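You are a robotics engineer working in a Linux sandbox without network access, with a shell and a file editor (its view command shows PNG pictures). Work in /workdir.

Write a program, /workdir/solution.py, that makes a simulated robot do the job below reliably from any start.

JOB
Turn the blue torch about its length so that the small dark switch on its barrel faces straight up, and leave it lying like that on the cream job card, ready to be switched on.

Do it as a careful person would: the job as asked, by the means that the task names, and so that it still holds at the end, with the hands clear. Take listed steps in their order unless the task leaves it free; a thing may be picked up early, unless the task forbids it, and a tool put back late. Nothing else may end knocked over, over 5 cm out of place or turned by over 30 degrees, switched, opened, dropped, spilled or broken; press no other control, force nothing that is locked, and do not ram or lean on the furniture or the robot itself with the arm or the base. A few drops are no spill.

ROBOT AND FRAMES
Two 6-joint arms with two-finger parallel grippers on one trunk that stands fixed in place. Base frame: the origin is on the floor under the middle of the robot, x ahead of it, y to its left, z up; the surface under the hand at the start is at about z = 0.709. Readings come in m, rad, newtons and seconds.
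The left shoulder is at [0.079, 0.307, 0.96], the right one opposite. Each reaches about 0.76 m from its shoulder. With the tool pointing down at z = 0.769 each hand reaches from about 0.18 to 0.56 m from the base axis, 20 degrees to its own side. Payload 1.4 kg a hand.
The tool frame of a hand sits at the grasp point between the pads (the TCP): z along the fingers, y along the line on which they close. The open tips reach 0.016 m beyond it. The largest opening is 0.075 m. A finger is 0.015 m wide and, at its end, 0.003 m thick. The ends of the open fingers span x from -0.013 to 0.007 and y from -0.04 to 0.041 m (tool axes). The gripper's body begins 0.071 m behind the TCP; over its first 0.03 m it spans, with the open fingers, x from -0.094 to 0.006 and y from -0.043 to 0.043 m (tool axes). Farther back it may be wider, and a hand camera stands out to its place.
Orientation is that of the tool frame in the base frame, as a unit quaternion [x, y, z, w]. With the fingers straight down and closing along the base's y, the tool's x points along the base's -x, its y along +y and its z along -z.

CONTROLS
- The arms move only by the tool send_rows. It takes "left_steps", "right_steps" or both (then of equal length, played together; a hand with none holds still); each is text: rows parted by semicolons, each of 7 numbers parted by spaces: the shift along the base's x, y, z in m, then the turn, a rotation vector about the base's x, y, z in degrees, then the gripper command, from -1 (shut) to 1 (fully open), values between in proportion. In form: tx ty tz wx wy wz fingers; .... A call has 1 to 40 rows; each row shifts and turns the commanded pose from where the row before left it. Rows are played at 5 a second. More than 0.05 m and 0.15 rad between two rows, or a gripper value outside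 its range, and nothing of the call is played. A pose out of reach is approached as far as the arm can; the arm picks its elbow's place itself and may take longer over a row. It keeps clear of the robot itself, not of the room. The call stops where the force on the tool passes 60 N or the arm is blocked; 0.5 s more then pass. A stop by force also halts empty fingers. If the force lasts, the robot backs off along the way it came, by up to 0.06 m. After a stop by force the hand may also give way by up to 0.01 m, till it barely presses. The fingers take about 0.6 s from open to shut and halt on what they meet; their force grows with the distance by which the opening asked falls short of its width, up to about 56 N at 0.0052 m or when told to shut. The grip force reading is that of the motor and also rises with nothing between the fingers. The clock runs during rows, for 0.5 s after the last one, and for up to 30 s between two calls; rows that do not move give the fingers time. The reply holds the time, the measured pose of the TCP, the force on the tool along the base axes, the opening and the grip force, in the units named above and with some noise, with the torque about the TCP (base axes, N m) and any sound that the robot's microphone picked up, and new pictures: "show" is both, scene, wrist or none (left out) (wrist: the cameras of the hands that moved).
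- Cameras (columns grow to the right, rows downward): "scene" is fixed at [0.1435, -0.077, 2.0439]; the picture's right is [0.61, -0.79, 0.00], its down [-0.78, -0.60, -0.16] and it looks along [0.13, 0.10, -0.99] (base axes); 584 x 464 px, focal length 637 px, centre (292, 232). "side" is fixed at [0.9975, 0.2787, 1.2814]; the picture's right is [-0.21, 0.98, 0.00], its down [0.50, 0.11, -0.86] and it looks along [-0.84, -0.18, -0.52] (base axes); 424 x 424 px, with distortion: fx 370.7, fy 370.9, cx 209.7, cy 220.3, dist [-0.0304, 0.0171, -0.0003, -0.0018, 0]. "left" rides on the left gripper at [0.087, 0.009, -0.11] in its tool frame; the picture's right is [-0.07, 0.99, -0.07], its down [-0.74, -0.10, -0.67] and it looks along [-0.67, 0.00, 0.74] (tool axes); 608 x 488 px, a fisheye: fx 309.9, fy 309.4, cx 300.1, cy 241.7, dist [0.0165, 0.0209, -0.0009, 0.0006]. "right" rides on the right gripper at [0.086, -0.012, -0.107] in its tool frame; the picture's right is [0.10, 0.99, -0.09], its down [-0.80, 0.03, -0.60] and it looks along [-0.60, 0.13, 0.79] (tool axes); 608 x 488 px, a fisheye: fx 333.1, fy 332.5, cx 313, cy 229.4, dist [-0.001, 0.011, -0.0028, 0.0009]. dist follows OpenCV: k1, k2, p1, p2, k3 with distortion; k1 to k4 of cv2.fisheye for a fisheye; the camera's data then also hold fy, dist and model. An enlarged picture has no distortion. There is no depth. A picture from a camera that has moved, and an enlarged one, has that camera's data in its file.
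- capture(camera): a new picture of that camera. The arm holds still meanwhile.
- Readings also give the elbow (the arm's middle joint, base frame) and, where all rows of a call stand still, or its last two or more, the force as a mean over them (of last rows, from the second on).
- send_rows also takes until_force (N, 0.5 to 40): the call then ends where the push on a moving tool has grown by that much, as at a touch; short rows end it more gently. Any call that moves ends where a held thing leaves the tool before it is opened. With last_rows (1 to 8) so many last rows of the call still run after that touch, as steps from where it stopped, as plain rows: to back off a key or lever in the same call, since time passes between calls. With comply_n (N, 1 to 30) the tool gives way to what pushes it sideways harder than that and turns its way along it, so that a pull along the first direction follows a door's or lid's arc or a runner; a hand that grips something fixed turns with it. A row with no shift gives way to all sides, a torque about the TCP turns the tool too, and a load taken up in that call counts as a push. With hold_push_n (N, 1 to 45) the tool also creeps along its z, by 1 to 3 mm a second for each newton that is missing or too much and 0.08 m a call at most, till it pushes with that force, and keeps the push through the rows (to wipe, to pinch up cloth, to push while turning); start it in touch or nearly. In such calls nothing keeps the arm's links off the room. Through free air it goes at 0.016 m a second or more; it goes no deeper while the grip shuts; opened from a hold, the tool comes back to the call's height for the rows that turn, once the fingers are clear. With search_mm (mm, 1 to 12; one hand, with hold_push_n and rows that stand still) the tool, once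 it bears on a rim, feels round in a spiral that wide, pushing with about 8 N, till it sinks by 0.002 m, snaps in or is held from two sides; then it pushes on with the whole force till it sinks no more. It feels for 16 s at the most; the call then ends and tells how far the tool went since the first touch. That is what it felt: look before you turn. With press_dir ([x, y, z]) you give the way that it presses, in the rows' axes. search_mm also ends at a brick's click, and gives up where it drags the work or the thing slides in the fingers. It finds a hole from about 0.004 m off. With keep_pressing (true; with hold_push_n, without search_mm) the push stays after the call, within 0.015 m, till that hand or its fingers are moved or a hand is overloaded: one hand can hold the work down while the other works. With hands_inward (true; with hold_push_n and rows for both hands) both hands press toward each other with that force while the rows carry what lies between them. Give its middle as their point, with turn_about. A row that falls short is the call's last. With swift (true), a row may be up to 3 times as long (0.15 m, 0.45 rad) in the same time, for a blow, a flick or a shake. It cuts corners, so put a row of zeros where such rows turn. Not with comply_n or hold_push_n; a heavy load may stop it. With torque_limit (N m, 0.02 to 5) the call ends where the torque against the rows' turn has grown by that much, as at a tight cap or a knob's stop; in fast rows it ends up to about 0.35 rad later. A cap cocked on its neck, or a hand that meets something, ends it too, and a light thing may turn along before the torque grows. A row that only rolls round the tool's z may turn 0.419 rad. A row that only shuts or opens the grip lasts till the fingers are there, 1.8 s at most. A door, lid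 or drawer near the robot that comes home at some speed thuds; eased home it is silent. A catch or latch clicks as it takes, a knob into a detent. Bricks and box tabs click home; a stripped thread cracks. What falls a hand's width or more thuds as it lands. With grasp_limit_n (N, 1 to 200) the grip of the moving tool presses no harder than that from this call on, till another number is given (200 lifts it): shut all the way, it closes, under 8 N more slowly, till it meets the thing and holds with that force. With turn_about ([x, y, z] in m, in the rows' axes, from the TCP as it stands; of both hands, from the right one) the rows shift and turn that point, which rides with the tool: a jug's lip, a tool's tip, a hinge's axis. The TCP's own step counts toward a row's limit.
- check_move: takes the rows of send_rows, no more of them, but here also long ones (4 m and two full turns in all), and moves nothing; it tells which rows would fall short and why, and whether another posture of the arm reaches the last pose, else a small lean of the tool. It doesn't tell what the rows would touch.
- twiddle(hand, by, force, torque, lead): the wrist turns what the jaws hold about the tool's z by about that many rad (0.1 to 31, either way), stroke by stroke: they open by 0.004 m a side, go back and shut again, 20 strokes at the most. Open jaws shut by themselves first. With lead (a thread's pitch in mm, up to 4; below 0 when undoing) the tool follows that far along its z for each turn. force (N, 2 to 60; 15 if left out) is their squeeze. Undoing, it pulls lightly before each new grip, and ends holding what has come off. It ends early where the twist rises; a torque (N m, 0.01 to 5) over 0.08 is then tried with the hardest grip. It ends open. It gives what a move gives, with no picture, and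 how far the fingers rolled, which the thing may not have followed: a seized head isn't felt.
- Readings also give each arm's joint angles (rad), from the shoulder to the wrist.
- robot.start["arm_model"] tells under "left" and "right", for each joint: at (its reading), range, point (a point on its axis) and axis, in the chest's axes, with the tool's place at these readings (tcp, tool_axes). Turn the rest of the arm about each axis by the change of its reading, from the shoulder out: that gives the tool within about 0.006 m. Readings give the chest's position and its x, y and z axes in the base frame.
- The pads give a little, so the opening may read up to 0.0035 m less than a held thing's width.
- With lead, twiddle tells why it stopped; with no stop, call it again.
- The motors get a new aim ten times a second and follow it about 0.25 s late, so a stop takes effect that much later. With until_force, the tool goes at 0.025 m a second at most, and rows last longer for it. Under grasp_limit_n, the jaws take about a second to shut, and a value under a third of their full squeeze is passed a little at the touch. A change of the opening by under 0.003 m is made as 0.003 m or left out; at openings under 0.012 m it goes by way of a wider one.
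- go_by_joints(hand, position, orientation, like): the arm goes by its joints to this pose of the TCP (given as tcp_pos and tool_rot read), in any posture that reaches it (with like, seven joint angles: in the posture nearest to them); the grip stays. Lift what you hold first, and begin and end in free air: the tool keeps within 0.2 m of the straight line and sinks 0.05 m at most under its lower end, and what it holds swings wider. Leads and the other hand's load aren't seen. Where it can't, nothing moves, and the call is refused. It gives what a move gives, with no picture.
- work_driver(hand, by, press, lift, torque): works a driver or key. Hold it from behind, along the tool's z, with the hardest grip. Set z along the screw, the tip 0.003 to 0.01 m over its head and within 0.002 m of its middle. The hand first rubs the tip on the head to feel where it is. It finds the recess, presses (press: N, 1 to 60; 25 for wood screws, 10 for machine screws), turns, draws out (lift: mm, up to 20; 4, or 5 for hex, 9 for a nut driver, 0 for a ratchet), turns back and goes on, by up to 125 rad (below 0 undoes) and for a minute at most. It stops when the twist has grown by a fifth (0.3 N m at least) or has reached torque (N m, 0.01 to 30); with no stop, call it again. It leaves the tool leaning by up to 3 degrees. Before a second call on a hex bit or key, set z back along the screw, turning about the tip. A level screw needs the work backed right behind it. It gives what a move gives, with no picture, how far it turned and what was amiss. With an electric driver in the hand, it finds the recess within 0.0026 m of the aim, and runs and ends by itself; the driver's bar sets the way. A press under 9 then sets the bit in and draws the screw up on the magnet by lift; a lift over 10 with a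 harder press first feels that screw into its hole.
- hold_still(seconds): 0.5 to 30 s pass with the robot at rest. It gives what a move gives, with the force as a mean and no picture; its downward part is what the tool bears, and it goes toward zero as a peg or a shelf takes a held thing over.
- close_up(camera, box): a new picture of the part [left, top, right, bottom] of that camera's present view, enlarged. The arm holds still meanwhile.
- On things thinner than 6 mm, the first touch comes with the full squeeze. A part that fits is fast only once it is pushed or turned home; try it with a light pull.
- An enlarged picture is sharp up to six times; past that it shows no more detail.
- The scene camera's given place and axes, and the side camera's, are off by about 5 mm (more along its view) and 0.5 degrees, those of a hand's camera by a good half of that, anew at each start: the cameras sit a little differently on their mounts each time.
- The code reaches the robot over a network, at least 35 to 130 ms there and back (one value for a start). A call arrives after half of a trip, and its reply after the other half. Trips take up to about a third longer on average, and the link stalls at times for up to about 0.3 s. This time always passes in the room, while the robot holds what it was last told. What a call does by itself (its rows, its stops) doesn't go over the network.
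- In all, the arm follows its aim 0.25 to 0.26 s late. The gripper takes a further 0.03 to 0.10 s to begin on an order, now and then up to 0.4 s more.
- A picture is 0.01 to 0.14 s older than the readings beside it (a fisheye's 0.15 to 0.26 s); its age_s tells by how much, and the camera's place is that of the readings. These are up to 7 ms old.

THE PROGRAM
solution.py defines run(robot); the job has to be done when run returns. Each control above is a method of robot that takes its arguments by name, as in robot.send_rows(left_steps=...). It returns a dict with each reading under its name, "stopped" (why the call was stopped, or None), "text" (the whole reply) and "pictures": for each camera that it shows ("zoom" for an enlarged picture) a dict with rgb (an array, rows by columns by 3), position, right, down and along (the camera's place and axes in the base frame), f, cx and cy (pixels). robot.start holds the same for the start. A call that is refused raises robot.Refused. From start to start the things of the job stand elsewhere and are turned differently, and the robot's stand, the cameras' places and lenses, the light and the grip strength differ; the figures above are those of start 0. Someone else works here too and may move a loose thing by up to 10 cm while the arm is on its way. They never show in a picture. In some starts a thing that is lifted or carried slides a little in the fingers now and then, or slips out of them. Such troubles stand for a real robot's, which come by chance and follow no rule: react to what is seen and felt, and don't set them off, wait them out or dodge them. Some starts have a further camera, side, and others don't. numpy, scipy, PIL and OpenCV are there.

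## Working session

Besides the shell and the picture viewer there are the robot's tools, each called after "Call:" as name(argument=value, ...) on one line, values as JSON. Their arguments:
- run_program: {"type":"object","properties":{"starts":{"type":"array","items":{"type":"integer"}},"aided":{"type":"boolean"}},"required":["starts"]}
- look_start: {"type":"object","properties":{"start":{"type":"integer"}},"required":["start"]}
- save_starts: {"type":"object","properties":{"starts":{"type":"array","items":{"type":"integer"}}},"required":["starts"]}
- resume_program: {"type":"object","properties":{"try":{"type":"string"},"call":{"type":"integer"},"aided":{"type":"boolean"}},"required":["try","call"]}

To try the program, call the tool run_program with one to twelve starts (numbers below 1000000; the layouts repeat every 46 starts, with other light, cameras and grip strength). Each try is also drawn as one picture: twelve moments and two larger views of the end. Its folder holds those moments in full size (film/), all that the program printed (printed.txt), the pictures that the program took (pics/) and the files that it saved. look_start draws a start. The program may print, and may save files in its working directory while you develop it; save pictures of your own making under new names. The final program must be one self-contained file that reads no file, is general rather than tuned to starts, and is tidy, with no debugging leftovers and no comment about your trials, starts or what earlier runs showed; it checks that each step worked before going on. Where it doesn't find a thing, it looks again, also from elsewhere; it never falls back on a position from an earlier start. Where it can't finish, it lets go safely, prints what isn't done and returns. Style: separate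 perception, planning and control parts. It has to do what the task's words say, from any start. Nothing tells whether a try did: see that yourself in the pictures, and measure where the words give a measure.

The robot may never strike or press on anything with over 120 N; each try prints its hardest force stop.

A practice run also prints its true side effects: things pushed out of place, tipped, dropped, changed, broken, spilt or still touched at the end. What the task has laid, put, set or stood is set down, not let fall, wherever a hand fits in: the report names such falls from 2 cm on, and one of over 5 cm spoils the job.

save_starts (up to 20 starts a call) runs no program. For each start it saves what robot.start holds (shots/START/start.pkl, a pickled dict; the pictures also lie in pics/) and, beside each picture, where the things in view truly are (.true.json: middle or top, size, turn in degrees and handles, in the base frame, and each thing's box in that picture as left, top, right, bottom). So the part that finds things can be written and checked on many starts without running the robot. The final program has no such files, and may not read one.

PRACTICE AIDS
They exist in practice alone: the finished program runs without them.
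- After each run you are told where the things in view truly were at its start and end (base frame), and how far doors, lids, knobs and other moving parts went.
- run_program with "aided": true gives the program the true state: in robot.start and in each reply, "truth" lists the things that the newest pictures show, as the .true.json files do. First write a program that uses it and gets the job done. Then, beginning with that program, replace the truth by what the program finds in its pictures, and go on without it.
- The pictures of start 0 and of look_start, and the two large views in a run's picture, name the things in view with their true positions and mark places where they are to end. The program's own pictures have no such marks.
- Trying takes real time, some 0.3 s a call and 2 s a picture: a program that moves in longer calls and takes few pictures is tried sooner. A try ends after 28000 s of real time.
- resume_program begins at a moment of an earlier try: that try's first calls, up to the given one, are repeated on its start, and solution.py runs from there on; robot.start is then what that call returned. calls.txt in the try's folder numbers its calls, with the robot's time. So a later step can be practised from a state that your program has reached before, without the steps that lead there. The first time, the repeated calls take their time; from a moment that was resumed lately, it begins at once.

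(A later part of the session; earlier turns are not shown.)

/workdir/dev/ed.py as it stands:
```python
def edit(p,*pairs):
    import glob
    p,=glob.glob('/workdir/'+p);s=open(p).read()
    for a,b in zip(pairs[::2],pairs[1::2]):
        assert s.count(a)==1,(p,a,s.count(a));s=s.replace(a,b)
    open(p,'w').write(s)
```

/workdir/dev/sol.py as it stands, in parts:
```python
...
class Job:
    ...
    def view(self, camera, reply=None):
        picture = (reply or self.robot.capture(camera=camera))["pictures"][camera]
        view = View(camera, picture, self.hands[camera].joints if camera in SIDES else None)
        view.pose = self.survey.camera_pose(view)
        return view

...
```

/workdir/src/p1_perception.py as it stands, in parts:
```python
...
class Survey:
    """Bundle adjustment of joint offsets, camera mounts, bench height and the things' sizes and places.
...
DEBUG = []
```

```bash
cd /workdir && sed -n 1,300p src/p1_perception.py
```

```text
# ======================================================================
# Perception
# ======================================================================

# Outline of the torch, in torch lengths: (distance from the lens, radius).
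PROFILE = np.array([
    (0, 0), (0, 0.118), (0.012, 0.132), (0.225, 0.132), (0.26, 0.127), (0.365, 0.09),
    (0.85, 0.09), (0.87, 0.085), (0.895, 0.092), (0.98, 0.092), (0.997, 0.065), (1, 0)])
BARREL_RADIUS = 0.092
RESTING_HEIGHT = 0.119
RESTING_PITCH = 3 * DEG
USUAL_LENGTH = 0.165
USUAL_CARD = (0.148, 0.105)
SWITCH_SPAN = (0.41, 0.52)
ROLLS = np.arange(-180, 180, 2) * DEG
SEARCH_RADIUS = 1.0
RIM_HEIGHT = 0.036


@dataclass
class Torch:
    """Its x runs from lens to tail; roll is the switch's angle from straight up about x."""
    centre: np.ndarray
    yaw: float
    pitch: float
    length: float
    roll: float = 0.0

    @classmethod
    def at(cls, pose, length):
        yaw, pitch, roll = Rotation.from_matrix(pose[:3, :3]).as_euler("ZYX")
        return cls(pose[:3, 3], yaw, pitch, length, roll)

    def level_pose(self):
        return shift(*self.centre) @ turn(Z, self.yaw) @ turn(Y, self.pitch)

    def pose(self):
        return self.level_pose() @ turn(X, self.roll)

    def axis_points(self, stations):
        return apply(self.level_pose(), np.outer(np.subtract(stations, 0.5) * self.length, X))

    def landmarks(self):
        return self.axis_points([0, 1])

    def is_near(self, other, distance):
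        return norm(self.landmarks() - other.landmarks()).max() < distance and abs(wrap(self.roll - other.roll)) < 0.25


@dataclass
class Card:
    """Its x runs along the long side; it lies on the bench, so it also gives the bench's height."""
    centre: np.ndarray
    yaw: float
    size: np.ndarray

    @classmethod
    def between(cls, corners):
        """From four corners in the order of landmarks()."""
        along = (corners[0] + corners[3] - corners[1] - corners[2]) / 2
        across = (corners[0] + corners[1] - corners[2] - corners[3]) / 2
        return cls(corners.mean(0), np.arctan2(along[1], along[0]), norm(np.array([along, across])))

    def pose(self):
        return shift(*self.centre) @ turn(Z, self.yaw)

    def landmarks(self):
        signs = np.array([(1, 1, 0), (-1, 1, 0), (-1, -1, 0), (1, -1, 0)])
        return apply(self.pose(), signs * np.append(self.size, 0) / 2)

    def inward(self, edge):
        """The direction onto the card across one of its long edges, which are called 1 and -1."""
        return np.multiply.outer(edge, self.pose()[:3, 1])

    def margin(self, points):
        """How far points lie inside the card's edge, seen from above."""
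        local = (points - self.centre) @ self.pose()[:3, :2]
        return (self.size / 2 - abs(local)).min(-1)


class View:
    """One picture with its lens model and its colours measured against the grey of the room."""

    def __init__(self, camera, picture, joints=None):
        self.camera, self.joints = camera, joints
        axes = np.column_stack([picture["right"], picture["down"], picture["along"]])
        self.read_pose = self.pose = make_pose(picture["position"], Rotation.from_matrix(axes))
        self.focal = np.array([picture["f"], picture.get("fy", picture["f"])])
        self.middle = np.array([picture["cx"], picture["cy"]]) - 0.5
        self.fisheye = picture.get("model") == "fisheye"
        self.distortion = np.array(picture.get("dist", np.zeros(5)), float)

        image = cv2.GaussianBlur(picture["rgb"].astype(np.float32), (0, 0), 0.7)
        self.extent = np.array(image.shape[1::-1])
        samples = image[::3, ::3].reshape(-1, 3) + 1
        grey = np.median(samples, 0)
        for spread in (0.3, 0.15):
            ratio = samples / grey
            plain = (np.ptp(ratio, axis=1) <= spread * ratio.max(1)) & (abs(ratio.mean(1) - 1.3) < 0.6)
            grey = np.median(samples[plain], 0) if plain.any() else grey
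        red, green, blue = np.moveaxis(image / grey, -1, 0)
        self.light = (red + green) / 2
        self.blue = blue - red
        self.tint = self.blue / (blue + red + 0.3)
        self.pink = (red - green) / (red + green + 0.3)
        self.teal = (green - red) / np.maximum(self.blue, 0.01)

    def _distort(self, flat):
        x, y = np.moveaxis(flat, -1, 0)
        square = x * x + y * y
        if self.fisheye:
            return flat * np.polyval([*self.distortion[::-1], 1], square)[..., None]
        k1, k2, p1, p2, k3 = self.distortion
        gain = np.polyval([k3, k2, k1, 1], np.minimum(square, 1)) + 2 * (p1 * y + p2 * x)
        return flat * gain[..., None] + square[..., None] * [p2, p1]

    def rays(self, pixels):
        """Unit rays through pixels, in the camera's axes."""
        flat = seen = (pixels - self.middle) / self.focal
        for _ in range(12):
            flat = flat + 0.7 * (seen - self._distort(flat))
        angle = (norm(flat) if self.fisheye else np.arctan(norm(flat)))[..., None]
        return np.concatenate([unit(flat) * np.sin(angle), np.cos(angle)], -1)

    def bearings(self, points):
        return unit((points - self.pose[:3, 3]) @ self.pose[:3, :3])

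    def project(self, points):
        rays = self.bearings(points)
        angle = np.minimum(np.arctan2(norm(rays[..., :2]), rays[..., 2]), 1.5)[..., None]
        flat = unit(rays[..., :2]) * (angle if self.fisheye else np.tan(angle))
        return self._distort(flat) * self.focal + self.middle

    def on_plane(self, pixels, height):
        rays = self.rays(pixels) @ self.pose[:3, :3].T
        return self.pose[:3, 3] + rays * (height - self.pose[2, 3]) / np.minimum(rays[..., 2:], -0.05)

    def pixel_size(self, point):
        return norm(point - self.pose[:3, 3]) / self.focal[0]

    def frames(self, pixels, border=4):
        return ((pixels >= border) & (pixels < self.extent - border)).all(-1)


def sample(image, pixels):
    return ndimage.map_coordinates(image, [pixels[..., 1], pixels[..., 0]], order=1, mode="nearest")


def blobs(mask, least):
    """The connected parts of a mask that have at least so many pixels."""
    labels, _ = ndimage.label(mask)
    return [labels == label for label in np.flatnonzero(np.bincount(labels.ravel()) >= least) if label]


def outline(view, mask, strength):
    """Sub-pixel points, with tangents, where strength falls off at the rim of a mask."""
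    points, tangents = [np.zeros((0, 2))], [np.zeros((0, 2))]
    steps = np.arange(-3, 3.1, 0.5)
    for contour in cv2.findContours(mask.astype(np.uint8), cv2.RETR_EXTERNAL, cv2.CHAIN_APPROX_NONE)[0]:
        rim = contour[:, 0].astype(float)
        if len(rim) < 30:
            continue
        tangent = unit(ndimage.gaussian_filter1d(rim, 2.5, axis=0, order=1, mode="wrap"))
        outward = tangent[:, ::-1] * [-1, 1]
        fall = -np.diff(sample(strength, rim[:, None] + steps[:, None] * outward[:, None]))
        weight = np.maximum(fall, 0) ** 2 + 1e-12
        edge = rim + outward * (weight @ (steps[1:] - 0.25) / weight.sum(1))[:, None]
        points.append(edge[view.frames(rim)])
        tangents.append(tangent[view.frames(rim)])
    return np.concatenate(points), np.concatenate(tangents)


def profile_distances(step=0.004):
    """Table of the signed distance to PROFILE, for stations from -1 to 2 and radii up to 1."""
    grid = np.stack(np.meshgrid(np.arange(-1, 2, step), np.arange(0, 1, step), indexing="ij"), -1)
    distance = np.full(grid.shape[:2], np.inf)
    for start, stretch in zip(PROFILE, np.diff(PROFILE, axis=0)):
        share = np.clip((grid - start) @ stretch / (stretch @ stretch), 0, 1)
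        distance = np.minimum(distance, norm(grid - start - share[..., None] * stretch))
    inside = grid[..., 1] < np.interp(grid[..., 0], *PROFILE[1:].T, left=0)
    table = np.where(inside, -distance, distance)
    return lambda station, radius: sample(table, np.stack([radius, station + 1], -1) / step)


DISTANCE_TO_PROFILE = profile_distances()


def silhouette_gaps(view, rays, torch):
    """By how many pixels each ray passes outside the torch (below zero: inside)."""
    camera = np.linalg.inv(torch.level_pose()) @ view.pose
    origin, rays = camera[:3, 3] / torch.length + X / 2, rays @ camera[:3, :3].T
    crossing = -(rays[:, 1:] @ origin[1:]) / ((rays[:, 1:] ** 2).sum(1) + 1e-9)
    nearest = np.outer(np.clip(origin[0] + crossing * rays[:, 0], 0, 1), X)
    depth, span = ((nearest - origin) * rays).sum(1), 0.35
    for count in (25, 9, 9):
        depths = depth[:, None] + np.linspace(-span, span, count)
        points = origin + depths[..., None] * rays[:, None]
        gaps = DISTANCE_TO_PROFILE(points[..., 0], norm(points[..., 1:]))
        depth, span = depths[np.arange(len(rays)), gaps.argmin(1)], span * 2 / (count - 1)
    return gaps.min(1) / np.maximum(depth, 0.2) * view.focal[0]


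def fit_torch(view, rays, guess):
    """Fit the torch's silhouette to outline rays; gives the torch and a score of at most 1.

    Rays inside the silhouette may come from what hides the torch, so they count far less than rays outside.
    """
    def build(values):
        return replace(guess, centre=guess.centre + values[:3], yaw=guess.yaw + values[3],
                       pitch=guess.pitch + values[4])

    def residuals(values, scale):
        gaps = silhouette_gaps(view, rays, build(values)) / scale
        return np.append(gaps / (1 + gaps ** 2) ** np.where(gaps > 0, 0.25, 0.5), values[4] / (2 * DEG))

    pixels = guess.length / view.pixel_size(guess.centre)
    tolerance = 0.7 + 0.004 * pixels
    values = np.zeros(5)
    for scale in (0.15 * pixels, 0.03 * pixels, 0.7 * tolerance):
        values = least_squares(residuals, values, args=(scale,), x_scale=[0.01] * 3 + [0.1] * 2,
                               ftol=1e-3, max_nfev=20).x
    torch = build(values)
    gaps = silhouette_gaps(view, rays, torch)
    return torch, np.mean(abs(gaps) < tolerance) - 2 * np.mean(gaps > 2 * tolerance)


def blue_blobs(view):
    """Patches of the torch's blue, which is lighter and less green than the blue of crates and bins."""
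    for blob in blobs(ndimage.binary_opening((view.tint > 0.14) & (view.teal < 0.6) & (view.blue > 0.2)), 150):
        strength = np.percentile(view.blue[blob], 75)
        if strength > 0.5:
            bright = ndimage.binary_opening(blob & (view.blue > 0.3 * strength))
            yield from blobs(ndimage.binary_fill_holes(ndimage.binary_closing(bright, iterations=2)), 150)


def outline_rays(view, blob):
    edge, _ = outline(view, blob, view.blue)
    return view.rays(edge[::len(edge) // 120 + 1])


def covered_share(view, blob, torch):
    """How much of the torch's length falls on the blob."""
    pixels = view.project(torch.axis_points(np.linspace(0.08, 0.97, 20)))
    return np.mean(view.frames(pixels, 0) & (sample(blob.astype(np.float32), pixels) > 0.5))


def find_torch(view, bench, length, least_score=0.6):
    """The blue shape in a view that has the outline and about the size of the lying torch."""
    best, best_score = None, least_score
    height = bench + 0.03
    for blob in blue_blobs(view):
        area = view.on_plane(np.argwhere(blob)[::5, ::-1], height)
        middle = area.mean(0)
        along, across = np.linalg.svd(area - middle, full_matrices=False)[2][:2]
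        reach = (area - middle) @ along
        rays = outline_rays(view, blob)
        slender = 0.6 < np.ptp(reach) / length < 1.7 and np.ptp(area @ across) < 0.7 * length
        if not slender or len(rays) < 40 or np.median(view.teal[blob]) > 0.42 or norm(middle[:2]) > SEARCH_RADIUS:
            continue
        middle = middle + along * (reach.max() + reach.min()) / 2
        for tail in (along, -along):
            torch, score = fit_torch(view, rays, Torch(middle, np.arctan2(tail[1], tail[0]), RESTING_PITCH, length))
            nearness = (view.pose[2, 3] - torch.centre[2]) / (view.pose[2, 3] - height)
            if score > best_score and 0.65 < nearness < 1.5 and covered_share(view, blob, torch) >= 0.85:
                best, best_score = torch, score
    return best


def track_torch(view, expected, least_score=0.5):
    """The torch where it is about as expected, also if fingers or the picture's edge hide part of it."""
    parts = [blob for blob in blue_blobs(view) if covered_share(view, blob, expected) > 0]
    if not parts:
        return None
    blob = np.any(parts, axis=0)
    edge, tangents = (part[::len(part) // 250 + 1] for part in outline(view, blob, view.blue))
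    rays, beyond = view.rays(edge), view.rays(edge + tangents[:, ::-1] * [-1, 1])
    near = silhouette_gaps(view, rays, expected) * view.pixel_size(expected.centre) < 0.025
    if near.sum() < 40:
        return None
    torch, _ = fit_torch(view, rays[near], expected)
    gaps = silhouette_gaps(view, rays, torch)
    round_lens = (gaps < 0) & (silhouette_gaps(view, beyond, torch) < gaps)
    if (near & ~round_lens).sum() < 40:
        return None
    torch, score = fit_torch(view, rays[near & ~round_lens], torch)
    DEBUG.append((torch, score))
    return torch if score > least_score and covered_share(view, blob, torch) >= 0.6 else None


def switch_evidence(view, torch):
    """For each of ROLLS: above zero where the barrel is dark at the switch's station, below where it is blue."""
    pose = torch.level_pose()
    radial = turn(X, ROLLS)[:, :3, 2]

    def blueness(stations):
        rings = (np.subtract(stations, 0.5)[:, None, None] * X + 0.096 * radial) * torch.length
        pixels = view.project(apply(pose, rings))
        return sample(view.blue, pixels) * view.frames(pixels, 0)

    beside = blueness([SWITCH_SPAN[0] - 0.04, SWITCH_SPAN[1] + 0.07]).min(0)
```

```bash
cd /workdir && sed -n 300,600p src/p1_perception.py; cat dev/hooks.py; cat dev/build.sh
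```

```text
    beside = blueness([SWITCH_SPAN[0] - 0.04, SWITCH_SPAN[1] + 0.07]).min(0)
    dark = 1 - blueness(np.linspace(*SWITCH_SPAN, 9)[2:-2]).mean(0) / np.maximum(beside, 0.1)
    facing = radial @ pose[:3, :3].T @ unit(view.pose[:3, 3] - torch.centre)
    weight = np.clip((facing - 0.3) / 0.2, 0, 1) * (beside > 0.4) * 0.001 / view.pixel_size(torch.centre)
    return weight * (np.clip(dark, 0, 1) - 0.5)


def switch_roll(evidence):
    """The angle of the dark patch in summed evidence, or None if no switch shows."""
    smooth = ndimage.gaussian_filter1d(evidence, 3, mode="wrap")
    if smooth.max() < 0.08:
        return None
    near = abs(wrap(ROLLS - ROLLS[smooth.argmax()])) < 40 * DEG
    dark = np.clip(evidence / smooth.max(), 0, 0.4)
    return np.angle((dark * near) @ np.exp(1j * ROLLS))


def card_sides(view, blob, bench):
    """Four lines around a pale blob on the bench, as (normal, offset, whether a real edge was seen)."""
    pixels, tangents = outline(view, blob, view.light)
    if len(pixels) < 60:
        return None
    points = view.on_plane(pixels, bench)
    grain = view.pixel_size(points.mean(0))
    normals = unit(np.cross(view.on_plane(pixels + tangents, bench) - points, Z))[:, :2]
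    points = points[:, :2]
    hull = cv2.convexHull(points.astype(np.float32))
    outer = np.array([cv2.pointPolygonTest(hull, tuple(point), True) for point in points]) < 2 * grain
    heading = np.angle(((normals[outer] @ [1, 1j]) ** 4).sum()) / 4
    sides = []
    for angle in heading + np.arange(4) * np.pi / 2:
        outward = np.array([np.cos(angle), np.sin(angle)])
        side = (outward, (points @ outward).max(), False)
        edge = points[outer & (normals @ outward > np.cos(20 * DEG))]
        if len(edge) >= 12:
            dx, dy, *through = cv2.fitLine((edge / grain).astype(np.float32), cv2.DIST_WELSCH, 0.7, 0.01, 1e-4)[:, 0]
            normal = np.array([dy, -dx]) * np.sign(outward @ [dy, -dx])
            offset = normal @ through * grain
            on_line = edge[abs(edge @ normal - offset) < grain]
            if len(on_line) >= 12 and np.ptp(on_line @ [dx, dy]) > 0.03 and normal @ outward > np.cos(12 * DEG):
                side = (normal, offset, True)
        sides.append(side)
    return sides


def pale_blobs(view):
    """Bright patches at several thresholds; parts that only the torch and its shadow divide count as one."""
    from_blue = ndimage.distance_transform_edt(~ndimage.binary_opening(view.tint > 0.08))
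    for level in (1.45, 1.8, 2.3):
        pale = ndimage.binary_opening((view.light > level) & (abs(view.tint + 0.09) < 0.15))
        pale = ndimage.binary_fill_holes(pale)
        yield from blobs(pale, 500)
        for shadow_width in (3, 14):
            for blob in blobs(pale | (from_blue <= shadow_width), 500):
                if len(parts := blobs(blob & pale, 60)) > 1:
                    yield np.any(parts, axis=0)


def find_card(view, bench, size, tolerance):
    """Corners of the printed cream rectangle of about that size, and whether all its edges were seen."""
    best, best_score = (None, False), -np.inf
    for blob in pale_blobs(view):
        sides = card_sides(view, blob, bench)
        if sides is None:
            continue
        normals, offsets, seen = map(np.array, zip(*sides))
        corners = np.array([[*np.linalg.solve(normals[[i - 1, i]], offsets[[i - 1, i]]), bench] for i in range(4)])
        if np.diff(Card.between(corners).size) > 0:
            corners = np.roll(corners, 1, axis=0)
        card = Card.between(corners)
        scale = card.size / size
        whole = seen.all() and abs(scale - 1).max() < tolerance and np.ptp(scale) < tolerance / 2
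        if seen.sum() < 2 or scale.max() > 1 + tolerance or scale.prod() < 0.5:
            continue
        grid = np.mgrid[-0.44:0.45:0.02, -0.42:0.43:0.03, 0:1].reshape(3, -1).T * np.append(card.size, 0)
        pixels = view.project(apply(card.pose(), grid))
        inside = sample(blob.astype(np.float32), pixels) > 0.99
        if inside.mean() + 0.3 * np.mean(sample(view.tint, pixels) > 0.14) < 0.4:
            continue
        pixels = pixels[inside]
        paper = cv2.morphologyEx(view.light, cv2.MORPH_CLOSE, np.ones((9, 9)))
        ink = np.mean(sample(view.light, pixels) < 0.88 * sample(paper, pixels))
        cream = -np.percentile(sample(view.tint, pixels), 25)
        score = 2 * whole + inside.mean() - np.ptp(scale) - abs(scale - 1).max()
        if ink > 0.03 and cream > 0.03 and np.median(sample(view.pink, pixels)) < 0.055 and score > best_score:
            best, best_score = (corners, whole), score
    return best


def consensus(levers, gaps, damping, tolerance=0.0008, least=30):
    """A small move for which levers @ move matches most gaps. A hidden edge makes a gap too small, but none too large."""
    def solve(rows):
        weights = np.swapaxes(levers[rows], -1, -2)
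        return np.linalg.solve(weights @ levers[rows] + np.diag(damping ** 2), weights @ gaps[rows, None])[..., 0]

    if len(gaps) < least:
        return None
    guesses = solve(np.random.default_rng(0).integers(len(gaps), size=(500, 4))) @ levers.T
    agree = abs(gaps - guesses) < tolerance
    best = agree[np.argmax(agree.sum(1) - (gaps > guesses + 2 * tolerance).sum(1) - abs(guesses).max(1) / tolerance)]
    return solve(best) if best.sum() >= least else None


def track_card(view, expected):
    """The card where it lies within a centimetre of the expected place, from whichever of its edges show."""
    corners = expected.landmarks()
    sides = np.roll(corners, -1, axis=0) - corners
    points = np.concatenate(corners + np.linspace(0.08, 0.92, 40)[:, None, None] * sides)
    outward = np.tile(unit(np.cross(sides, Z)), (40, 1))
    steps = np.arange(-0.015, 0.015, 0.0004)
    pixels = view.project(points[:, None] + steps[:, None] * outward[:, None])
    brightest_beyond = np.maximum.accumulate(sample(view.light, pixels)[:, ::-1], axis=1)[:, ::-1]
    fall = brightest_beyond[:, :-4] - brightest_beyond[:, 4:]
    clear = (view.frames(pixels) & (sample(view.tint, pixels) < 0.14)).all(1)
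    clear &= fall.max(1) > 0.3 * brightest_beyond[:, 0]
    gaps = steps[2:-2][fall.argmax(1)][clear]
    rays = points - view.pose[:3, 3]
    levers = np.column_stack([outward[:, :2], -(outward * rays).sum(1) / rays[:, 2],
                              np.cross(points - expected.centre, outward)[:, 2]])[clear]
    move = consensus(levers, gaps, np.array([0.1, 0.1, 0.7, 0.005]))
    if move is None:
        return None
    return replace(expected, centre=expected.centre + [*move[:2], 0], yaw=expected.yaw + move[3])


class Survey:
    """Bundle adjustment of joint offsets, camera mounts, bench height and the things' sizes and places.

    Each thing has a list of places: a sighting that contradicts the earlier ones opens a new place.
    """

    JOINT_SPREAD = np.array([1.5, 1.5, 2, 3, 3, 3.5]) * DEG
    PLAY_SPREAD = np.full(6, 0.15 * DEG)
    HAND_MOUNT_SPREAD = np.array([0.003] * 3 + [0.3 * DEG] * 3)
    FIXED_MOUNT_SPREAD = np.array([0.005, 0.005, 0.01] + [0.5 * DEG] * 3)
    PIXEL_NOISE = {"card": 0.4, "torch": 1.5}

    def __init__(self, arms, bench):
        self.arms = arms
        self.priors = {"bench": ([bench], [0.06]), "card size": (USUAL_CARD, (0.01, 0.007)),
                       "length": ([USUAL_LENGTH], [0.015])}
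        self.priors.update({side: (np.zeros(6), self.JOINT_SPREAD) for side in arms})
        self.values = {name: np.array(mean) for name, (mean, _) in self.priors.items()}
        self.sightings = []
        self.places = {}
        self.misfit = 0.0

    @property
    def bench(self):
        return self.values["bench"][0]

    @property
    def length(self):
        return self.values["length"][0]

    @property
    def card_size(self):
        return self.values["card size"]

    def joint_offsets(self, side):
        return self.values[side]

    def camera_pose(self, view, values=None):
        values = values or self.values
        mount = values.get(("mount", view.camera), np.zeros(6))
        pose = view.read_pose @ make_pose(mount[:3], Rotation.from_rotvec(mount[3:]))
        if view.joints is None:
            return pose
        joints = view.joints + values[view.camera] + values.get(view, 0)
        true, read = self.arms[view.camera].pose(np.array([joints, view.joints]))
        return true @ np.linalg.solve(read, pose)

    def thing(self, kind):
        return self._thing_at(self.places[kind], self.values) if kind in self.places else None

    def views_of(self, kind):
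        """The views that show a thing at its latest place."""
        return [view for view, seen in self.sightings if self.places.get(kind) in seen]

    def add(self, view):
        """Use whatever the view shows in full; tells whether it showed anything that fits."""
        found = {}
        corners, whole = find_card(view, self.bench, self.card_size, 0.3)
        if whole:
            found["card"] = corners
        torch = find_torch(view, self.bench, self.length, 0.75)
        if torch:
            found["torch"] = torch.landmarks()
        known = set(found) & set(self.places)
        for moved in (set(), {"torch"}, {"card"}, {"card", "torch"}):
            if found and moved <= known and self._try_adding(view, found, known - moved):
                return True
        return False

    def _try_adding(self, view, found, unmoved):
        priors, places, seen = dict(self.priors), dict(self.places), {}
        on_hand = view.joints is not None
        priors["mount", view.camera] = (np.zeros(6), self.HAND_MOUNT_SPREAD if on_hand else self.FIXED_MOUNT_SPREAD)
        if on_hand:
            priors[view] = (np.zeros(6), self.PLAY_SPREAD)
        for kind, points in found.items():
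            yaw = angle_about(Z, X, points[0] - points[1] if kind == "card" else points[1] - points[0])
            if kind not in unmoved:
                places[kind] = (kind, len(self.sightings))
                count = 3 if kind == "card" else 5
                priors[places[kind]] = ([*points.mean(0)[:2], yaw, 0.03, RESTING_PITCH][:count],
                                        [0.3, 0.3, 1, 0.015, 1 * DEG][:count])
            elif kind == "card" and np.cos(yaw - self.thing(kind).yaw) < 0:
                points = np.roll(points, 2, axis=0)
            seen[places[kind]] = view.bearings(points)
        sightings = [(earlier, shown) for earlier, shown in self.sightings
                     if on_hand or earlier.camera != view.camera or shown.keys() != seen.keys()] + [(view, seen)]
        values, misfit = self._solve(priors, sightings)
        print("  add", view.camera, list(found), unmoved, round(misfit - self.misfit, 1))
        if misfit > self.misfit + 60:
            return False
        self.priors, self.places, self.sightings, self.values, self.misfit = priors, places, sightings, values, misfit
        for earlier, _ in sightings:
            earlier.pose = self.camera_pose(earlier)
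        return True

    @staticmethod
    def _thing_at(place, values):
        x, y, yaw, *rest = values[place]
        bench = values["bench"][0]
        if place[0] == "card":
            return Card(np.array([x, y, bench]), yaw, values["card size"])
        return Torch(np.array([x, y, bench + rest[0]]), yaw, rest[1], values["length"][0])

    def _solve(self, priors, sightings):
        means, spreads = (np.concatenate(part) for part in zip(*priors.values()))
        cuts = np.cumsum([len(mean) for mean, _ in priors.values()])

        def unpack(scaled):
            return dict(zip(priors, np.split(means + scaled * spreads, cuts)))

        def residuals(scaled):
            values, errors = unpack(scaled), [scaled]
            places = {place for _, seen in sightings for place in seen}
            landmarks = {place: self._thing_at(place, values).landmarks() for place in places}
            for view, seen in sightings:
                camera = self.camera_pose(view, values)
                for place, bearings in seen.items():
                    expected = unit((landmarks[place] - camera[:3, 3]) @ camera[:3, :3])
                    errors.append((expected - bearings).ravel() * view.focal[0] / self.PIXEL_NOISE[place[0]])
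            return np.concatenate(errors)

        start = np.concatenate([self.values.get(name, mean) for name, (mean, _) in priors.items()])
        result = least_squares(residuals, (start - means) / spreads, method="lm", ftol=1e-3)
        return unpack(result.x), 2 * result.cost


class Obstacles:
    """Distance to what may stand on the bench, from an overhead view.

    Dark areas count as trays. Coloured things, and whatever lies out of the picture ahead of the parked hands,
    count as being as tall as the picture allows.
    """

    CELL = RIM_HEIGHT / 4
    TALLEST = 0.245
    PARKED_REACH = 0.39

    def __init__(self, view, card, torch):
        light = ndimage.median_filter(view.light, 5)
        dark = ndimage.binary_opening(light < 0.62 * np.median(light), iterations=2).astype(np.uint8)
        coloured = np.zeros_like(dark)
        for blob in blobs(ndimage.binary_opening((view.tint > 0.085) | (view.tint < -0.21), iterations=2), 200):
            blob = ndimage.binary_dilation(ndimage.binary_fill_holes(blob), iterations=3)
            if covered_share(view, blob, torch) < 0.2:
                cv2.fillConvexPoly(coloured, cv2.convexHull(cv2.findNonZero(blob.astype(np.uint8))), 1)
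            else:
                dark[blob] = 0
        self.corner = np.array([0.1, -0.55, card.centre[2]])
        offsets = np.moveaxis(np.mgrid[:100, :122, :36], 0, -1) * self.CELL
        points = self.corner + offsets
        pixels = view.project(points)
        ahead = (points[..., 0] > self.PARKED_REACH) & (card.margin(points) < -0.04)
        heights = np.where(view.frames(pixels, 0), sample(self.TALLEST * coloured + RIM_HEIGHT * dark, pixels),
                           self.TALLEST * ahead)
        filled = offsets[..., 2] < np.minimum(heights, self.TALLEST) + self.CELL / 2
        self.field = ndimage.distance_transform_edt(np.cumprod(filled, axis=2) == 0) * self.CELL

    def distance(self, points):
        cells = np.moveaxis((points - self.corner) / self.CELL, -1, 0)
        return ndimage.map_coordinates(self.field, cells, order=1, mode="nearest")

    def free_radius(self, points):
        """Level distance from points on the bench to the nearest tray or taller thing, up to a few centimetres."""
        above = points * [1, 1, 0] + (self.corner[2] + 2 * RIM_HEIGHT) * Z
        return np.sqrt(np.maximum(self.distance(above) ** 2 - RIM_HEIGHT ** 2, 0))


DEBUG = []


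# ---- practice logging (not part of the program)
import pickle as _pk, traceback as _tb, time as _time, sys as _sys
np.set_printoptions(precision=4, suppress=True, linewidth=200)
_run = run
_S = dict(truth={}, clock=0, views=[], moves=[], job=None, reply=None)
_OPT = dict()
def _mm(v): return str(np.round(np.asarray(v) * 1e3, 1))
def _dg(v): return str(np.round(np.asarray(v) / DEG, 1))
def _note(r):
    for t in r.get('truth', []): _S['truth'][t['name']] = t
    _S['clock'] = r.get('clock', _S['clock'])
class _Robot:
    def __init__(s, robot):
        s.r = robot; s.start = dict(robot.start); s.Refused = robot.Refused; _note(s.start)
        if _OPT.get('noside'): s.start['pictures'] = {k: v for k, v in s.start['pictures'].items() if k != 'side'}
    def __getattr__(s, n):
        def f(**kw):
            if _time.time() - _S.setdefault('t0', _time.time()) > _OPT.get('real', 1500): raise KeyboardInterrupt('real time guard')
            r = getattr(s.r, n)(**kw); _note(r)
            if n == 'send_rows': _S['reply'] = r
            ex = [l for l in r['text'].split('\n') if not l.startswith(('left_', 'right_', 'chest', 'clock')) and 'joints allow' not in l]
            if n != 'capture' and (r['stopped'] or ex) and ex != ['every row is in reach']: print('   !', n, r['stopped'], str(ex)[:220])
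            return r
        return f
def _wrap(cls, name, after):
    old = getattr(cls, name)
    def new(s, *a, **k):
        out = old(s, *a, **k); after(s, out, *a, **k); return out
    setattr(cls, name, new)
def _terr(t):
    T = _S['truth'].get('torch'); s = f"{np.round(t.centre, 3)} yaw {t.yaw / DEG:.1f} pitch {t.pitch / DEG:.1f} roll {t.roll / DEG:.1f}"
    if T: s += f" | err {_mm(t.centre - T['centre'])} {wrap(t.yaw - (T['yaw'] + 180) * DEG) / DEG:.1f} tilt {T['tilt']}"
    return s
def _v(s, out, camera, picture, joints=None):
    s.n = len(_S['views']); j = _S['job']
    for d in _S['views']:
        if 'view' in d and not any(d['view'] is v for v, _ in j.survey.sightings): d['pose'] = d.pop('view').pose
    if s.n > _OPT.get('keep', 90): picture = None
    _S['views'].append(dict(camera=camera, picture=picture, joints=joints, truth=dict(_S['truth']), view=s, by=_sys._getframe(3).f_code.co_name,
                            torch=j.torch and vars(j.torch), card=j.card and vars(j.card), bench=j.survey.bench, width=j.hands[camera].width if camera in SIDES else 0))
_wrap(View, '__init__', _v)
_wrap(Job, '__init__', lambda s, o, r: _S.update(job=s))
_wrap(Job, 'note_torch', lambda s, o, t, v: print(f"[{_S['clock']:.0f}] v{v[-1].n if v else ''} {v[-1].camera if v else ''} torch", _terr(s.torch), '' if s.switch_seen else 'unseen', f'sc {DEBUG[-1][1]:.2f}' if DEBUG else ''))
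def _c(s, o, v):
    T = _S['truth'].get('job card'); print(f"      v{v.n} {v.camera} card {o}", np.round(s.card.centre, 3), _dg(s.card.yaw), f"| err {_mm(s.card.centre - T['centre'])}" if T else '')
_wrap(Job, 'spot_card', _c)
def _a(s, o):
    T = _S['truth']; V = s.survey.values
    print('survey bench %.4f L %.4f' % (s.survey.bench, s.survey.length), s.card.size, *([f"| err card {_mm(s.card.centre - T['job card']['centre'])} size {_mm(s.card.size - T['job card']['size'][:2])} L {s.survey.length / T['torch']['size'][0]:.3f}"] if 'job card' in T else []))
    for h in s.calibrated: print('  ', h, _dg(V[h]), _mm(V['mount', h][:3]), _dg(V['mount', h][3:]))
_wrap(Job, 'adopt_survey', _a)
_wrap(Job, 'choose_grasp', lambda s, g: print(f"grasp {s.hand.side} pitch {np.arcsin(g.pose[0, 2]) / DEG:.0f} lean {g.lean / DEG:.0f} flip {g.pose[0, 0] > 0} at {g.part.station:.2f} cost {g.cost:.1f} open {s.hand.planner.lies_open(s.torch, s.card)}"))
_wrap(Job, 'watch_load', lambda s, h, h0: print('      hold', _mm(h[:3, 3] - h0[:3, 3]), 'aside %.1f' % ((np.linalg.inv(h) @ [h[0, 3], 0, 0, 1])[1] * 1e3), 'turn', _dg(Rotation.from_matrix(h[:3, :3] @ h0[:3, :3].T).as_rotvec())))
def _f(s): return f"F {_S['reply'][s.side + '_ft_force']} w {s.width:.4f}"
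_wrap(Hand, 'settle', lambda s, o, p, *a, **k: print('      settle', _mm(s.pose[:3, 3] - p[:3, 3]), _f(s)))
_wrap(Hand, 'creep', lambda s, o, p, *a, **k: print('      creep', _mm(s.pose[:3, 3] - p[:3, 3]), _f(s), _S['truth'].get('torch', {}).get('foot_top_z', '')))
_wrap(Hand, 'shut', lambda s, o: print('      shut %.3f L' % (s.width / _S['job'].torch.length), _f(s)))
_wrap(Job, 'choose_placement', lambda s, o, h, ht: print(f"  place edge {o[0].edge} cost {o[0].cost:.1f}", _terr(Torch.at(o[0].pose, s.torch.length)).split('|')[0]))
_wrap(Hand, 'drag', lambda s, o, a, b, p: print('      drag', _mm(apply(s.pose - b, p[None])[0]), _f(s), 'tilt', _S['truth'].get('torch', {}).get('tilt', '')))
_wrap(Hand, 'relax', lambda s, o: print('      relax', _f(s), 'tilt', _S['truth'].get('torch', {}).get('tilt', '')))
_send = Hand._send
def _logsend(s, aims, **k):
    m = dict(side=s.side, q0=s.joints, aim0=s.arm.solve(s.aim), aims=s.arm.solve(np.array(aims)), opening=s.opening, by=[_sys._getframe(i).f_code.co_name for i in (1, 2, 3)])
    try: _send(s, aims, **k)
    finally: _S['moves'].append(dict(m, q1=s.joints, width=s.width, F=_S['reply'][s.side + '_ft_force'], clock=_S['clock'], pose=s.pose, torch=_S['truth'].get('torch'), card=_S['truth'].get('job card')))
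Hand._send = _logsend
def run(robot):
    t0 = _time.process_time()
    try: _run(_Robot(robot))
    except BaseException: _tb.print_exc(file=_sys.stdout)
    for v in _S['views']:
        if 'view' in v: v['pose'] = v.pop('view').pose
    j = _S['job']
    _pk.dump(dict(start=robot.start, views=_S['views'], moves=_S['moves'], values={k: v for k, v in j.survey.values.items() if not isinstance(k, View)}), open('log.pkl', 'wb'))
    print('clock', _S['clock'], 'cpu %.0f' % (_time.process_time() - t0), 'real %.0f' % (_time.time() - _S['t0']), 'views', len(_S['views']), 'moves', len(_S['moves']))
    print(' ' * 2500)
MOST_ROUNDS = min(MOST_ROUNDS, _OPT.get('rounds', 99))
#!/bin/bash
# build.sh [hooks]
cd /workdir && cat src/p[0-9]_*.py > dev/sol.py
if [ -n "$1" ]; then cat dev/sol.py dev/$1.py > solution.py; fi
```

```bash
cd /workdir && ls; ls tries 2>/dev/null | tail -20; cat dev/t_drift.py dev/t_ch.py dev/summ.py dev/ed.py; cat dev/tune_body.py; cat dev/t_tune.py
```

```text
dev
pics
runs
shots
solution.py
src
start0
import sys,pickle,numpy as np
for a in sys.argv[1:]:
    run,s=a.split(':')
    L=pickle.load(open(f'/workdir/runs/{run}_start{s}/log.pkl','rb'))
    prev=None;out=[];pk=None
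    for m in L['moves']:
        c=m.get('card')
        if c is None: continue
        p=np.array(c['centre'][:2])
        if prev is not None and np.abs(p-prev).max()>0.0005:
            k='/'.join(b for b in m['by'] if b not in('_follow','glide','new','_send'))
            d=np.round((p-prev)*1e3).astype(int)
            if out and out[-1][1]==k and m['clock']-out[-1][0]<15: out[-1][2]=out[-1][2]+d
            else: out.append([m['clock'],k,d])
        prev=p
    print(a,' | '.join(f"{t:.0f} {k} {d[0]},{d[1]}" for t,k,d in out))
import sys,pickle,glob,re,numpy as np
for a in sys.argv[1:]:
    run,s=a.split(':');L=pickle.load(open(f'/workdir/runs/{run}_start{s}/log.pkl','rb'));M=L['moves']
    for i,m in enumerate(M):
        if 'drag' in m['by'] and 'relax' in M[i+1]['by']:
            j=i
            while 'drag' in M[j]['by']: j-=1
            way=(M[i]['pose']-M[j+1]['pose'])[:2,3];way/=np.linalg.norm(way)
            c=lambda k:np.array(M[k]['card']['centre'][:2])@way*1e3
            t=lambda k:np.array(M[k]['torch']['centre'][:2])@way*1e3
            h=lambda k:M[k]['pose'][:2,3]@way*1e3
            hz=lambda k:M[k]['pose'][2,3]*1e3
            print(a,'card',*[f'{c(k)-c(j):.0f}' for k in range(i-5,i+1)],'| then',' ; '.join(f"h{h(k)-h(i):+.1f} z{hz(k)-hz(i):+.1f} t{t(k)-t(i):+.0f} c{c(k)-c(i):+.0f} r{M[k]['torch']['tilt']}" for k in range(i+1,i+4)),'r',M[i+4]['torch']['tilt'])
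print(M[0]['torch'])
import sys,re,glob
for run in sys.argv[1:]:
  for f in sorted(glob.glob(f'/workdir/runs/{run}_start*/printed.txt'),key=lambda f:int(re.search(r'start(\d+)',f)[1])):
    t=open(f).read();o=[];sg=0
    for l in t.split('\n'):
        if l.startswith('grasp'): g=l.split();last=f"{g[1][0]}{g[3]}{'' if g[5]=='0' else '/'+g[5]}{'H' if g[9]=='0.17' else ''}"
        elif 'place edge' in l: kind=l.split()[2];roll=float(l.split()[-1])
        elif 'relax' in l and 'kind' in dir(): m=re.search(r'tilt (\d+)',l);t0=m and int(m[1]);sg=1
        elif l.startswith('[') and sg:
            sg=0;m=re.search(r'tilt (\d+)',l);seen=float(re.search(r'roll (\S+)',l)[1]);s=1 if roll>0 else -1
            o.append(f"{last}:rest{seen:.0f}" if kind=='None' else f"{last}:({s*(18-t0) if m else ''}>{s*(18-int(m[1])) if m else round(s*seen)})")
        elif l.startswith(('Trying','Setback')): o.append('<'+(l.split(': ',1)[1][:46] if 'left the tool' not in l else 'slip')+'>');sg=0
        elif l.startswith('      hold') and not l.startswith('      hold [0. 0. 0.]'): o.append('~')
    fin=[l for l in t.split('\n') if l.startswith('[')][-1:];m=fin and re.search(r' (\w+) torch.*roll (\S+)(?:.*tilt (\d+))?',fin[0])
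    print(re.search(r'start(\d+)',f)[1],*o,'=>',m and m.groups(),'DONE' if 'switch straight up.' in t else [l for l in t.split('\n') if 'Not done' in l or 'Error' in l])
def edit(p,*pairs):
    import glob
    p,=glob.glob('/workdir/'+p);s=open(p).read()
    for a,b in zip(pairs[::2],pairs[1::2]):
        assert s.count(a)==1,(p,a,s.count(a));s=s.replace(a,b)
    open(p,'w').write(s)

def _tilt(): return _S['truth']['torch']['tilt']
_R = {}
def _dr(s, o, a, b, p):
    j = _S['job']; way = unit((b - a)[:3, 3]); lag = apply(s.pose - b, p[None])[0]; t = Torch.at(s.pose @ np.linalg.inv(_R['hold']), j.torch.length)
    _R.update(past=lag @ way * 1e3, dz=lag[2] * 1e3, F=_S['reply'][s.side + '_ft_force'][2] - _R['F0'], t1=_tilt(), roll1=t.roll / DEG, pitch1=t.pitch / DEG, way=way, end=b, p=p)
_wrap(Hand, 'drag', _dr)
_wrap(Hand, 'creep', lambda s, o, *a: _R.update(F0=_S['reply'][s.side + '_ft_force'][2]))
def _rl(s, o):
    if 'end' in _R:
        lag = apply(s.pose - _R['end'], _R['p'][None])[0]; t = Torch.at(s.pose @ np.linalg.inv(_R['hold']), 1)
        _R.update(t2=_tilt(), past2=lag @ _R['way'] * 1e3, dz2=lag[2] * 1e3, roll2=t.roll / DEG, pitch2=t.pitch / DEG, F2=_S['reply'][s.side + '_ft_force'][2] - _R['F0'])
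_relax = Hand.relax
def _shot(s, name):
    j = _S['job']; v = j.view(s.side); c = track_card(v, j.card)
    if c: _R[name] = ((apply(s.pose, _R['p'][None])[0] - c.centre) @ c.inward(_R['edge']) + c.size[1] / 2) * 1e3
def _rx(s):
    if 'end' not in _R: return _relax(s)
    _shot(s, 'g1')
    if _R['mode'] == 0: _relax(s)
    if _R['mode'] == 2:
        trim = s.trim + DRAG_FORCE * .6 * Z @ s.arm.jacobian(s.goal, _R['p']) / JOINT_STIFFNESS
        s._follow([s.goal], .04, trim)
    _shot(s, 'g2')
Hand.relax = _rx
MOST_CARD_DRIFT = np.array([.045, .5])
_wrap(Hand, 'relax', _rl)
_chock = Job.chock
def _ch(s, placement, hold, level):
    _R.update(hold=hold, edge=placement.edge, sg=np.sign(Torch.at(placement.pose, 1).roll), side=s.hand.side, level=(level - s.survey.bench) * 1e3, hp=np.arcsin(hold[0, 2]) / DEG, c0=np.array(_S['truth']['job card']['centre']), w=s.hand.width / s.torch.length, m0=len(_S['moves']))
    _chock(s, placement, hold, level)
Job.chock = _ch
def _params(rng):
    return dict(cross=rng.choice([34, 42]), lean=2., lift=1., force=3., mode=_S.get('n', 0) % 3)
def _run(robot, N=18):
    global MOST_CHOCKS, CHOCK_CROSSINGS, CHOCK_LEAN, CHOCK_TAIL_LIFT, DRAG_FORCE
    job = Job(robot); job.first_look(); rng = np.random.default_rng(int(job.survey.bench * 1e6)); out = []; ok = True
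    for k in range(3 * N):
        if len(out) >= N: break
        _S['n'] = len(out); P = _params(rng); _R.clear(); _R.update(P)
        CHOCK_CROSSINGS, job.history.chock_lean, CHOCK_TAIL_LIFT, DRAG_FORCE = np.array([P['cross']]) * DEG, P['lean'] * DEG, P['lift'] * DEG, P['force']
        try:
            if not ok: job.withdraw(); job.look_again()
            ok = False; up = job.on_card() and job.switch_up()
            MOST_CHOCKS = .5 if up else 1000
            job.choose_hand()
            if up:
                t = job.torch; job.choose_grasp = lambda: next(g for g in job.hand.planner.grasps(job.torch, job.card) if g.lean == 0)
                try: job.pick()
                finally: del job.choose_grasp
                hold = np.linalg.solve(replace(job.torch, roll=0).pose(), job.hand.pose)
            else: hold = job.pick()
            job.put_down(hold); ok = True
            if 't2' in _R:
                ts = [_tilt()]
                if abs(ts[0] - 18) < 12: robot.hold_still(seconds=30); ts.append(_tilt())
                _R.update(P, ts=ts, seen=job.torch.roll / DEG, push=(_S['truth']['job card']['centre'] - _R['c0']) @ _R['way'] * 1e3, good=abs(ts[-1] - 18) < 9, drift=job.history.card_drift.copy())
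                out.append(dict(_R)); _pk.dump(out, open('tune.pkl', 'wb'))
        except (Setback, robot.Refused, StopIteration) as e: print('Trying again', e)
    _pk.dump(out, open('tune.pkl', 'wb')); job.withdraw(); job.park()
import sys,pickle,glob,numpy as np
R=[]
for a in sys.argv[1].split(','):
    for f in sorted(glob.glob(f'/workdir/runs/{a}*/tune.pkl')):
        for r in pickle.load(open(f,'rb')): r['start']=f.split('/')[-2].split('start')[1];R.append(r)
if __name__=='__main__':
    for k in sys.argv[2].split(','):
        print(k,' '.join(f"{v}:{sum(r['good'] for r in R if r[k]==v)}/{sum(r[k]==v for r in R)}" for v in sorted({r[k] for r in R})))
    if len(sys.argv)>3:
        for r in R:
            if eval(sys.argv[3],dict(r)):
                s=r['sg'];print(f"{r['start']} {r['side'][0]}{r['edge']} hp{r['hp']:.0f} m{r.get('mode')} g{r.get('g1',np.nan):.1f},{r.get('g2',np.nan):.1f} c{r['cross']} l{r['lean']} r{s*r['roll2']:.1f} up{3-r['pitch2']:.1f} F{r['F']:.0f},{r['F2']:.0f} d{r['past']:.1f},{r['past2']:.1f} z{r['dz']:.1f},{r['dz2']:.1f} push{r['push']:.0f} t{s*(18-r['t2']):.0f}>",*[int(s*(18-t)) for t in r['ts']],'OK' if r['good'] else '')
```

```bash
cd /workdir/dev && cp -r ../src src_v6 && python - <<'E'
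from ed import edit
edit('src/p1_perception.py','''    DEBUG.append((torch, score))
''','','''        print("  add", view.camera, list(found), unmoved, round(misfit - self.misfit, 1))
''','','''DEBUG = []


''','')
edit('dev/hooks.py','''def _terr(t):''','''DEBUG = []
_fit = fit_torch
def fit_torch(*a):
    o = _fit(*a); DEBUG.append(o); return o
_ta = Survey._try_adding
def _tadd(s, view, found, unmoved):
    m = s.misfit; o = _ta(s, view, found, unmoved); print("  add", view.camera, list(found), unmoved, o and round(s.misfit - m, 1)); return o
Survey._try_adding = _tadd
def _terr(t):''')
E
tail -5 ../src/p1_perception.py | cat -A | tail -4; python t_drift.py 028:33 028:30 028:35 028:0 028:21 028:28 028:31 026:22 026:14 026:19 026:23 026:26; python summ.py 028 026
```

```text
        return np.sqrt(np.maximum(self.distance(above) ** 2 - RIM_HEIGHT ** 2, 0))$
$
$
DEBUG = []$
028:33 103 creep 1,0 | 108 open_to/unclasp/put_down -1,-1 | 133 shut/pick 0,-1 | 134 settle -10,-3 | 178 open_to/unclasp/put_down -1,-5 | 207 settle -12,-5 | 244 creep 2,1 | 245 drag -1,1 | 256 open_to/unclasp/put_down -1,1 | 285 settle -10,-3 | 299 creep 1,-1
028:30 145 creep -7,1 | 151 relax 0,-1 | 153 open_to/unclasp/put_down 0,1 | 178 shut/pick -1,-1 | 179 settle -6,5 | 211 drag -4,-10 | 212 relax 0,-1 | 214 open_to/unclasp/put_down 1,0 | 251 shut/pick -1,-1 | 253 settle -4,-2 | 304 drag 2,3
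028:35 175 drag 1,-1 | 212 settle 0,1 | 304 drag 0,2 | 386 drag 2,-4 | 482 drag 1,0 | 491 withdraw -1,0 | 512 creep 1,0 | 518 settle 0,0 | 566 creep -1,0 | 843 drag -1,2
028:0 156 creep -3,-1 | 184 creep -1,0 | 192 shut/pick -1,1 | 220 drag 1,3 | 225 open_to/unclasp/put_down -1,1 | 248 shut/pick 1,-1 | 298 drag 0,-2
028:21 96 creep -1,0 | 130 settle -1,-1 | 157 drag 2,1 | 161 open_to/unclasp/put_down 0,3 | 213 drag 2,1 | 217 open_to/unclasp/put_down 1,2 | 245 shut/pick -1,-1 | 278 open_to/unclasp/put_down 1,3 | 303 shut/pick -1,0 | 342 drag -3,-5 | 350 open_to/unclasp/put_down -1,-1 | 379 shut/pick -2,-2 | 380 settle -2,-1 | 424 drag 1,0 | 426 open_to/unclasp/put_down 0,3 | 450 shut/pick 0,-1 | 479 drag 1,1 | 481 relax 1,0
028:28 170 drag 1,4
028:31 105 creep 6,4 | 109 relax 1,0 | 111 open_to/unclasp/put_down 0,-1 | 140 shut/pick -1,0 | 141 settle 0,1 | 170 drag 5,1 | 175 open_to/unclasp/put_down 3,-1 | 251 drag -2,0
026:22 91 creep 3,0 | 126 settle -3,0 | 157 drag 4,4 | 160 relax -1,0 | 161 open_to/unclasp/put_down 1,0 | 185 settle -2,0 | 248 settle -1,0 | 276 drag 0,1 | 278 relax 0,1
026:14 270 drag -1,0 | 333 relax -2,-1 | 390 relax -1,0
026:19 143 drag 5,-2
026:23 104 creep 0,-1 | 110 open_to/unclasp/put_down -1,0 | 131 creep 1,1 | 141 settle -9,-2 | 172 drag 4,3
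026:26 283 drag 4,2
0 r-2:rest20 r-10/18:rest17 r-10/18:(1>18) r-10/-18:(1>2) => ('scene', '2.7', '16') DONE
21 r10:rest20 r10/18:(1>18) r10/-18:(1>18) r2/-18:(1>18) r10/-18:(1>18) r10/18:(1>18) r10/-18:(0>1) => ('scene', '-0.4', '19') DONE
25 r-6:rest20 ~ r-10/18:(2>15) r-10/-18:(-1>-18) <the right arm stopped: stopped in row 3 (right> <the right arm stopped: stopped in row 3 (right> <the right arm stopped: stopped in row 3 (right> <the right arm stopped: stopped in row 3 (right> <the right arm stopped: stopped in row 3 (right> <the right arm stopped: stopped in row 3 (right> <the right arm stopped: stopped in row 3 (right> <the right arm stopped: stopped in row 3 (right> <the right arm stopped: stopped in row 3 (right> => ('right', '19.2', '0') ['Not done: the torch is not lying on the card.']
28 r42/18:rest-18 r18/-18:(1>1) => ('scene', '0.1', '19') DONE
30 l46/-18H:rest10 l46/18:(1>18) r18/18:(2>3) => ('scene', '-1.9', '21') DONE
31 r46:rest20 r14/18:(1>18) r10/18:(1>1) => ('scene', '-2.3', '19') DONE
33 r50:rest20 r42/18:(1>15) r38/18:(2>18) r30/-18:rest-18 => ('right', '-17.7', '36') ['Not done: the switch does not face straight up.']
35 r38:rest20 r38/18:(1>18) <slip> r38/18:(3>18) r38/-18:(1>-18) <the fingers did not get down round the torch.> r38:(1>-54) <slip> r38/18:rest-54 r46/-18:rest-8 r46/-18:(1>18) r46/-18:(1>3) => ('scene', '-0.8', '21') DONE
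0 r-2:rest21 <slip> ~ <slip> r-10/18:(1>18) ~ <slip> ~ r-10/18:(0>18) r-10:(-5>-18) r-6/-18:rest-18 => ('right', '-18.4', '36') ['Not done: the switch does not face straight up.']
14 l50/18H:rest19 ~ ~ r-26/18:(3>18) r-26/18:(2>18) r-26/18:(1>2) => ('scene', '0.8', '16') DONE
15 r26:rest21 r18/18:(1>2) => ('scene', '6.1', '16') DONE
16 <slip> r18:rest126 ~ r-10/18:rest51 ~ r-10/18:rest23 r-10/18:(3>18) r-10/-18:(3>18) r-10/-18:(1>1) => ('scene', '-1.3', '19') DONE
17 r-2:rest21 r-2/18:(2>18) r-2/-18:(2>2) => ('scene', '-1.6', '20') DONE
18 r18:rest21 r-2/18:(1>3) => ('scene', '4.4', '15') DONE
19 r46:rest20 r34/18:(2>3) => ('scene', '6.0', '15') DONE
20 l50/-18H:rest18 ~ <slip> r38/18:(2>3) => ('scene', '-2.8', '21') DONE
22 r50:rest19 r22/18:(2>18) r22/-18:(2>18) r22/-18:(1>1) => ('scene', '0.3', '19') DONE
23 r46:rest20 r34/18:(2>2) => ('scene', '-1.2', '20') DONE
25 r-6:rest20 r-10/18:(2>18) r-10:(1>18) r-10:(1>18) r14/18:rest-20 r14/18:rest-21 r2/18:rest-21 ~ r-10/18:rest-19 ~ r-10/18:rest-20 <no grasp on the torch is within reach.> <no grasp on the torch is within reach.> <no grasp on the torch is within reach.> <no grasp on the torch is within reach.> <no grasp on the torch is within reach.> <no grasp on the torch is within reach.> <no grasp on the torch is within reach.> <no grasp on the torch is within reach.> <no grasp on the torch is within reach.> => ('scene', '-20.3', '36') ['Not done: the switch does not face straight up.']
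26 r22:rest-163 r26/-18:rest-125 r42/-18:rest-11 r42/-18:(2>4) => ('scene', '-2.9', '22') DONETraceback (most recent call last):
  File "<stdin>", line 2, in <module>
  File "/workdir/dev/ed.py", line 5, in edit
    assert s.count(a)==1,(p,a,s.count(a));s=s.replace(a,b)
           ^^^^^^^^^^^^^
AssertionError: ('/workdir/src/p1_perception.py', 'DEBUG = []\n\n\n', 0)
```

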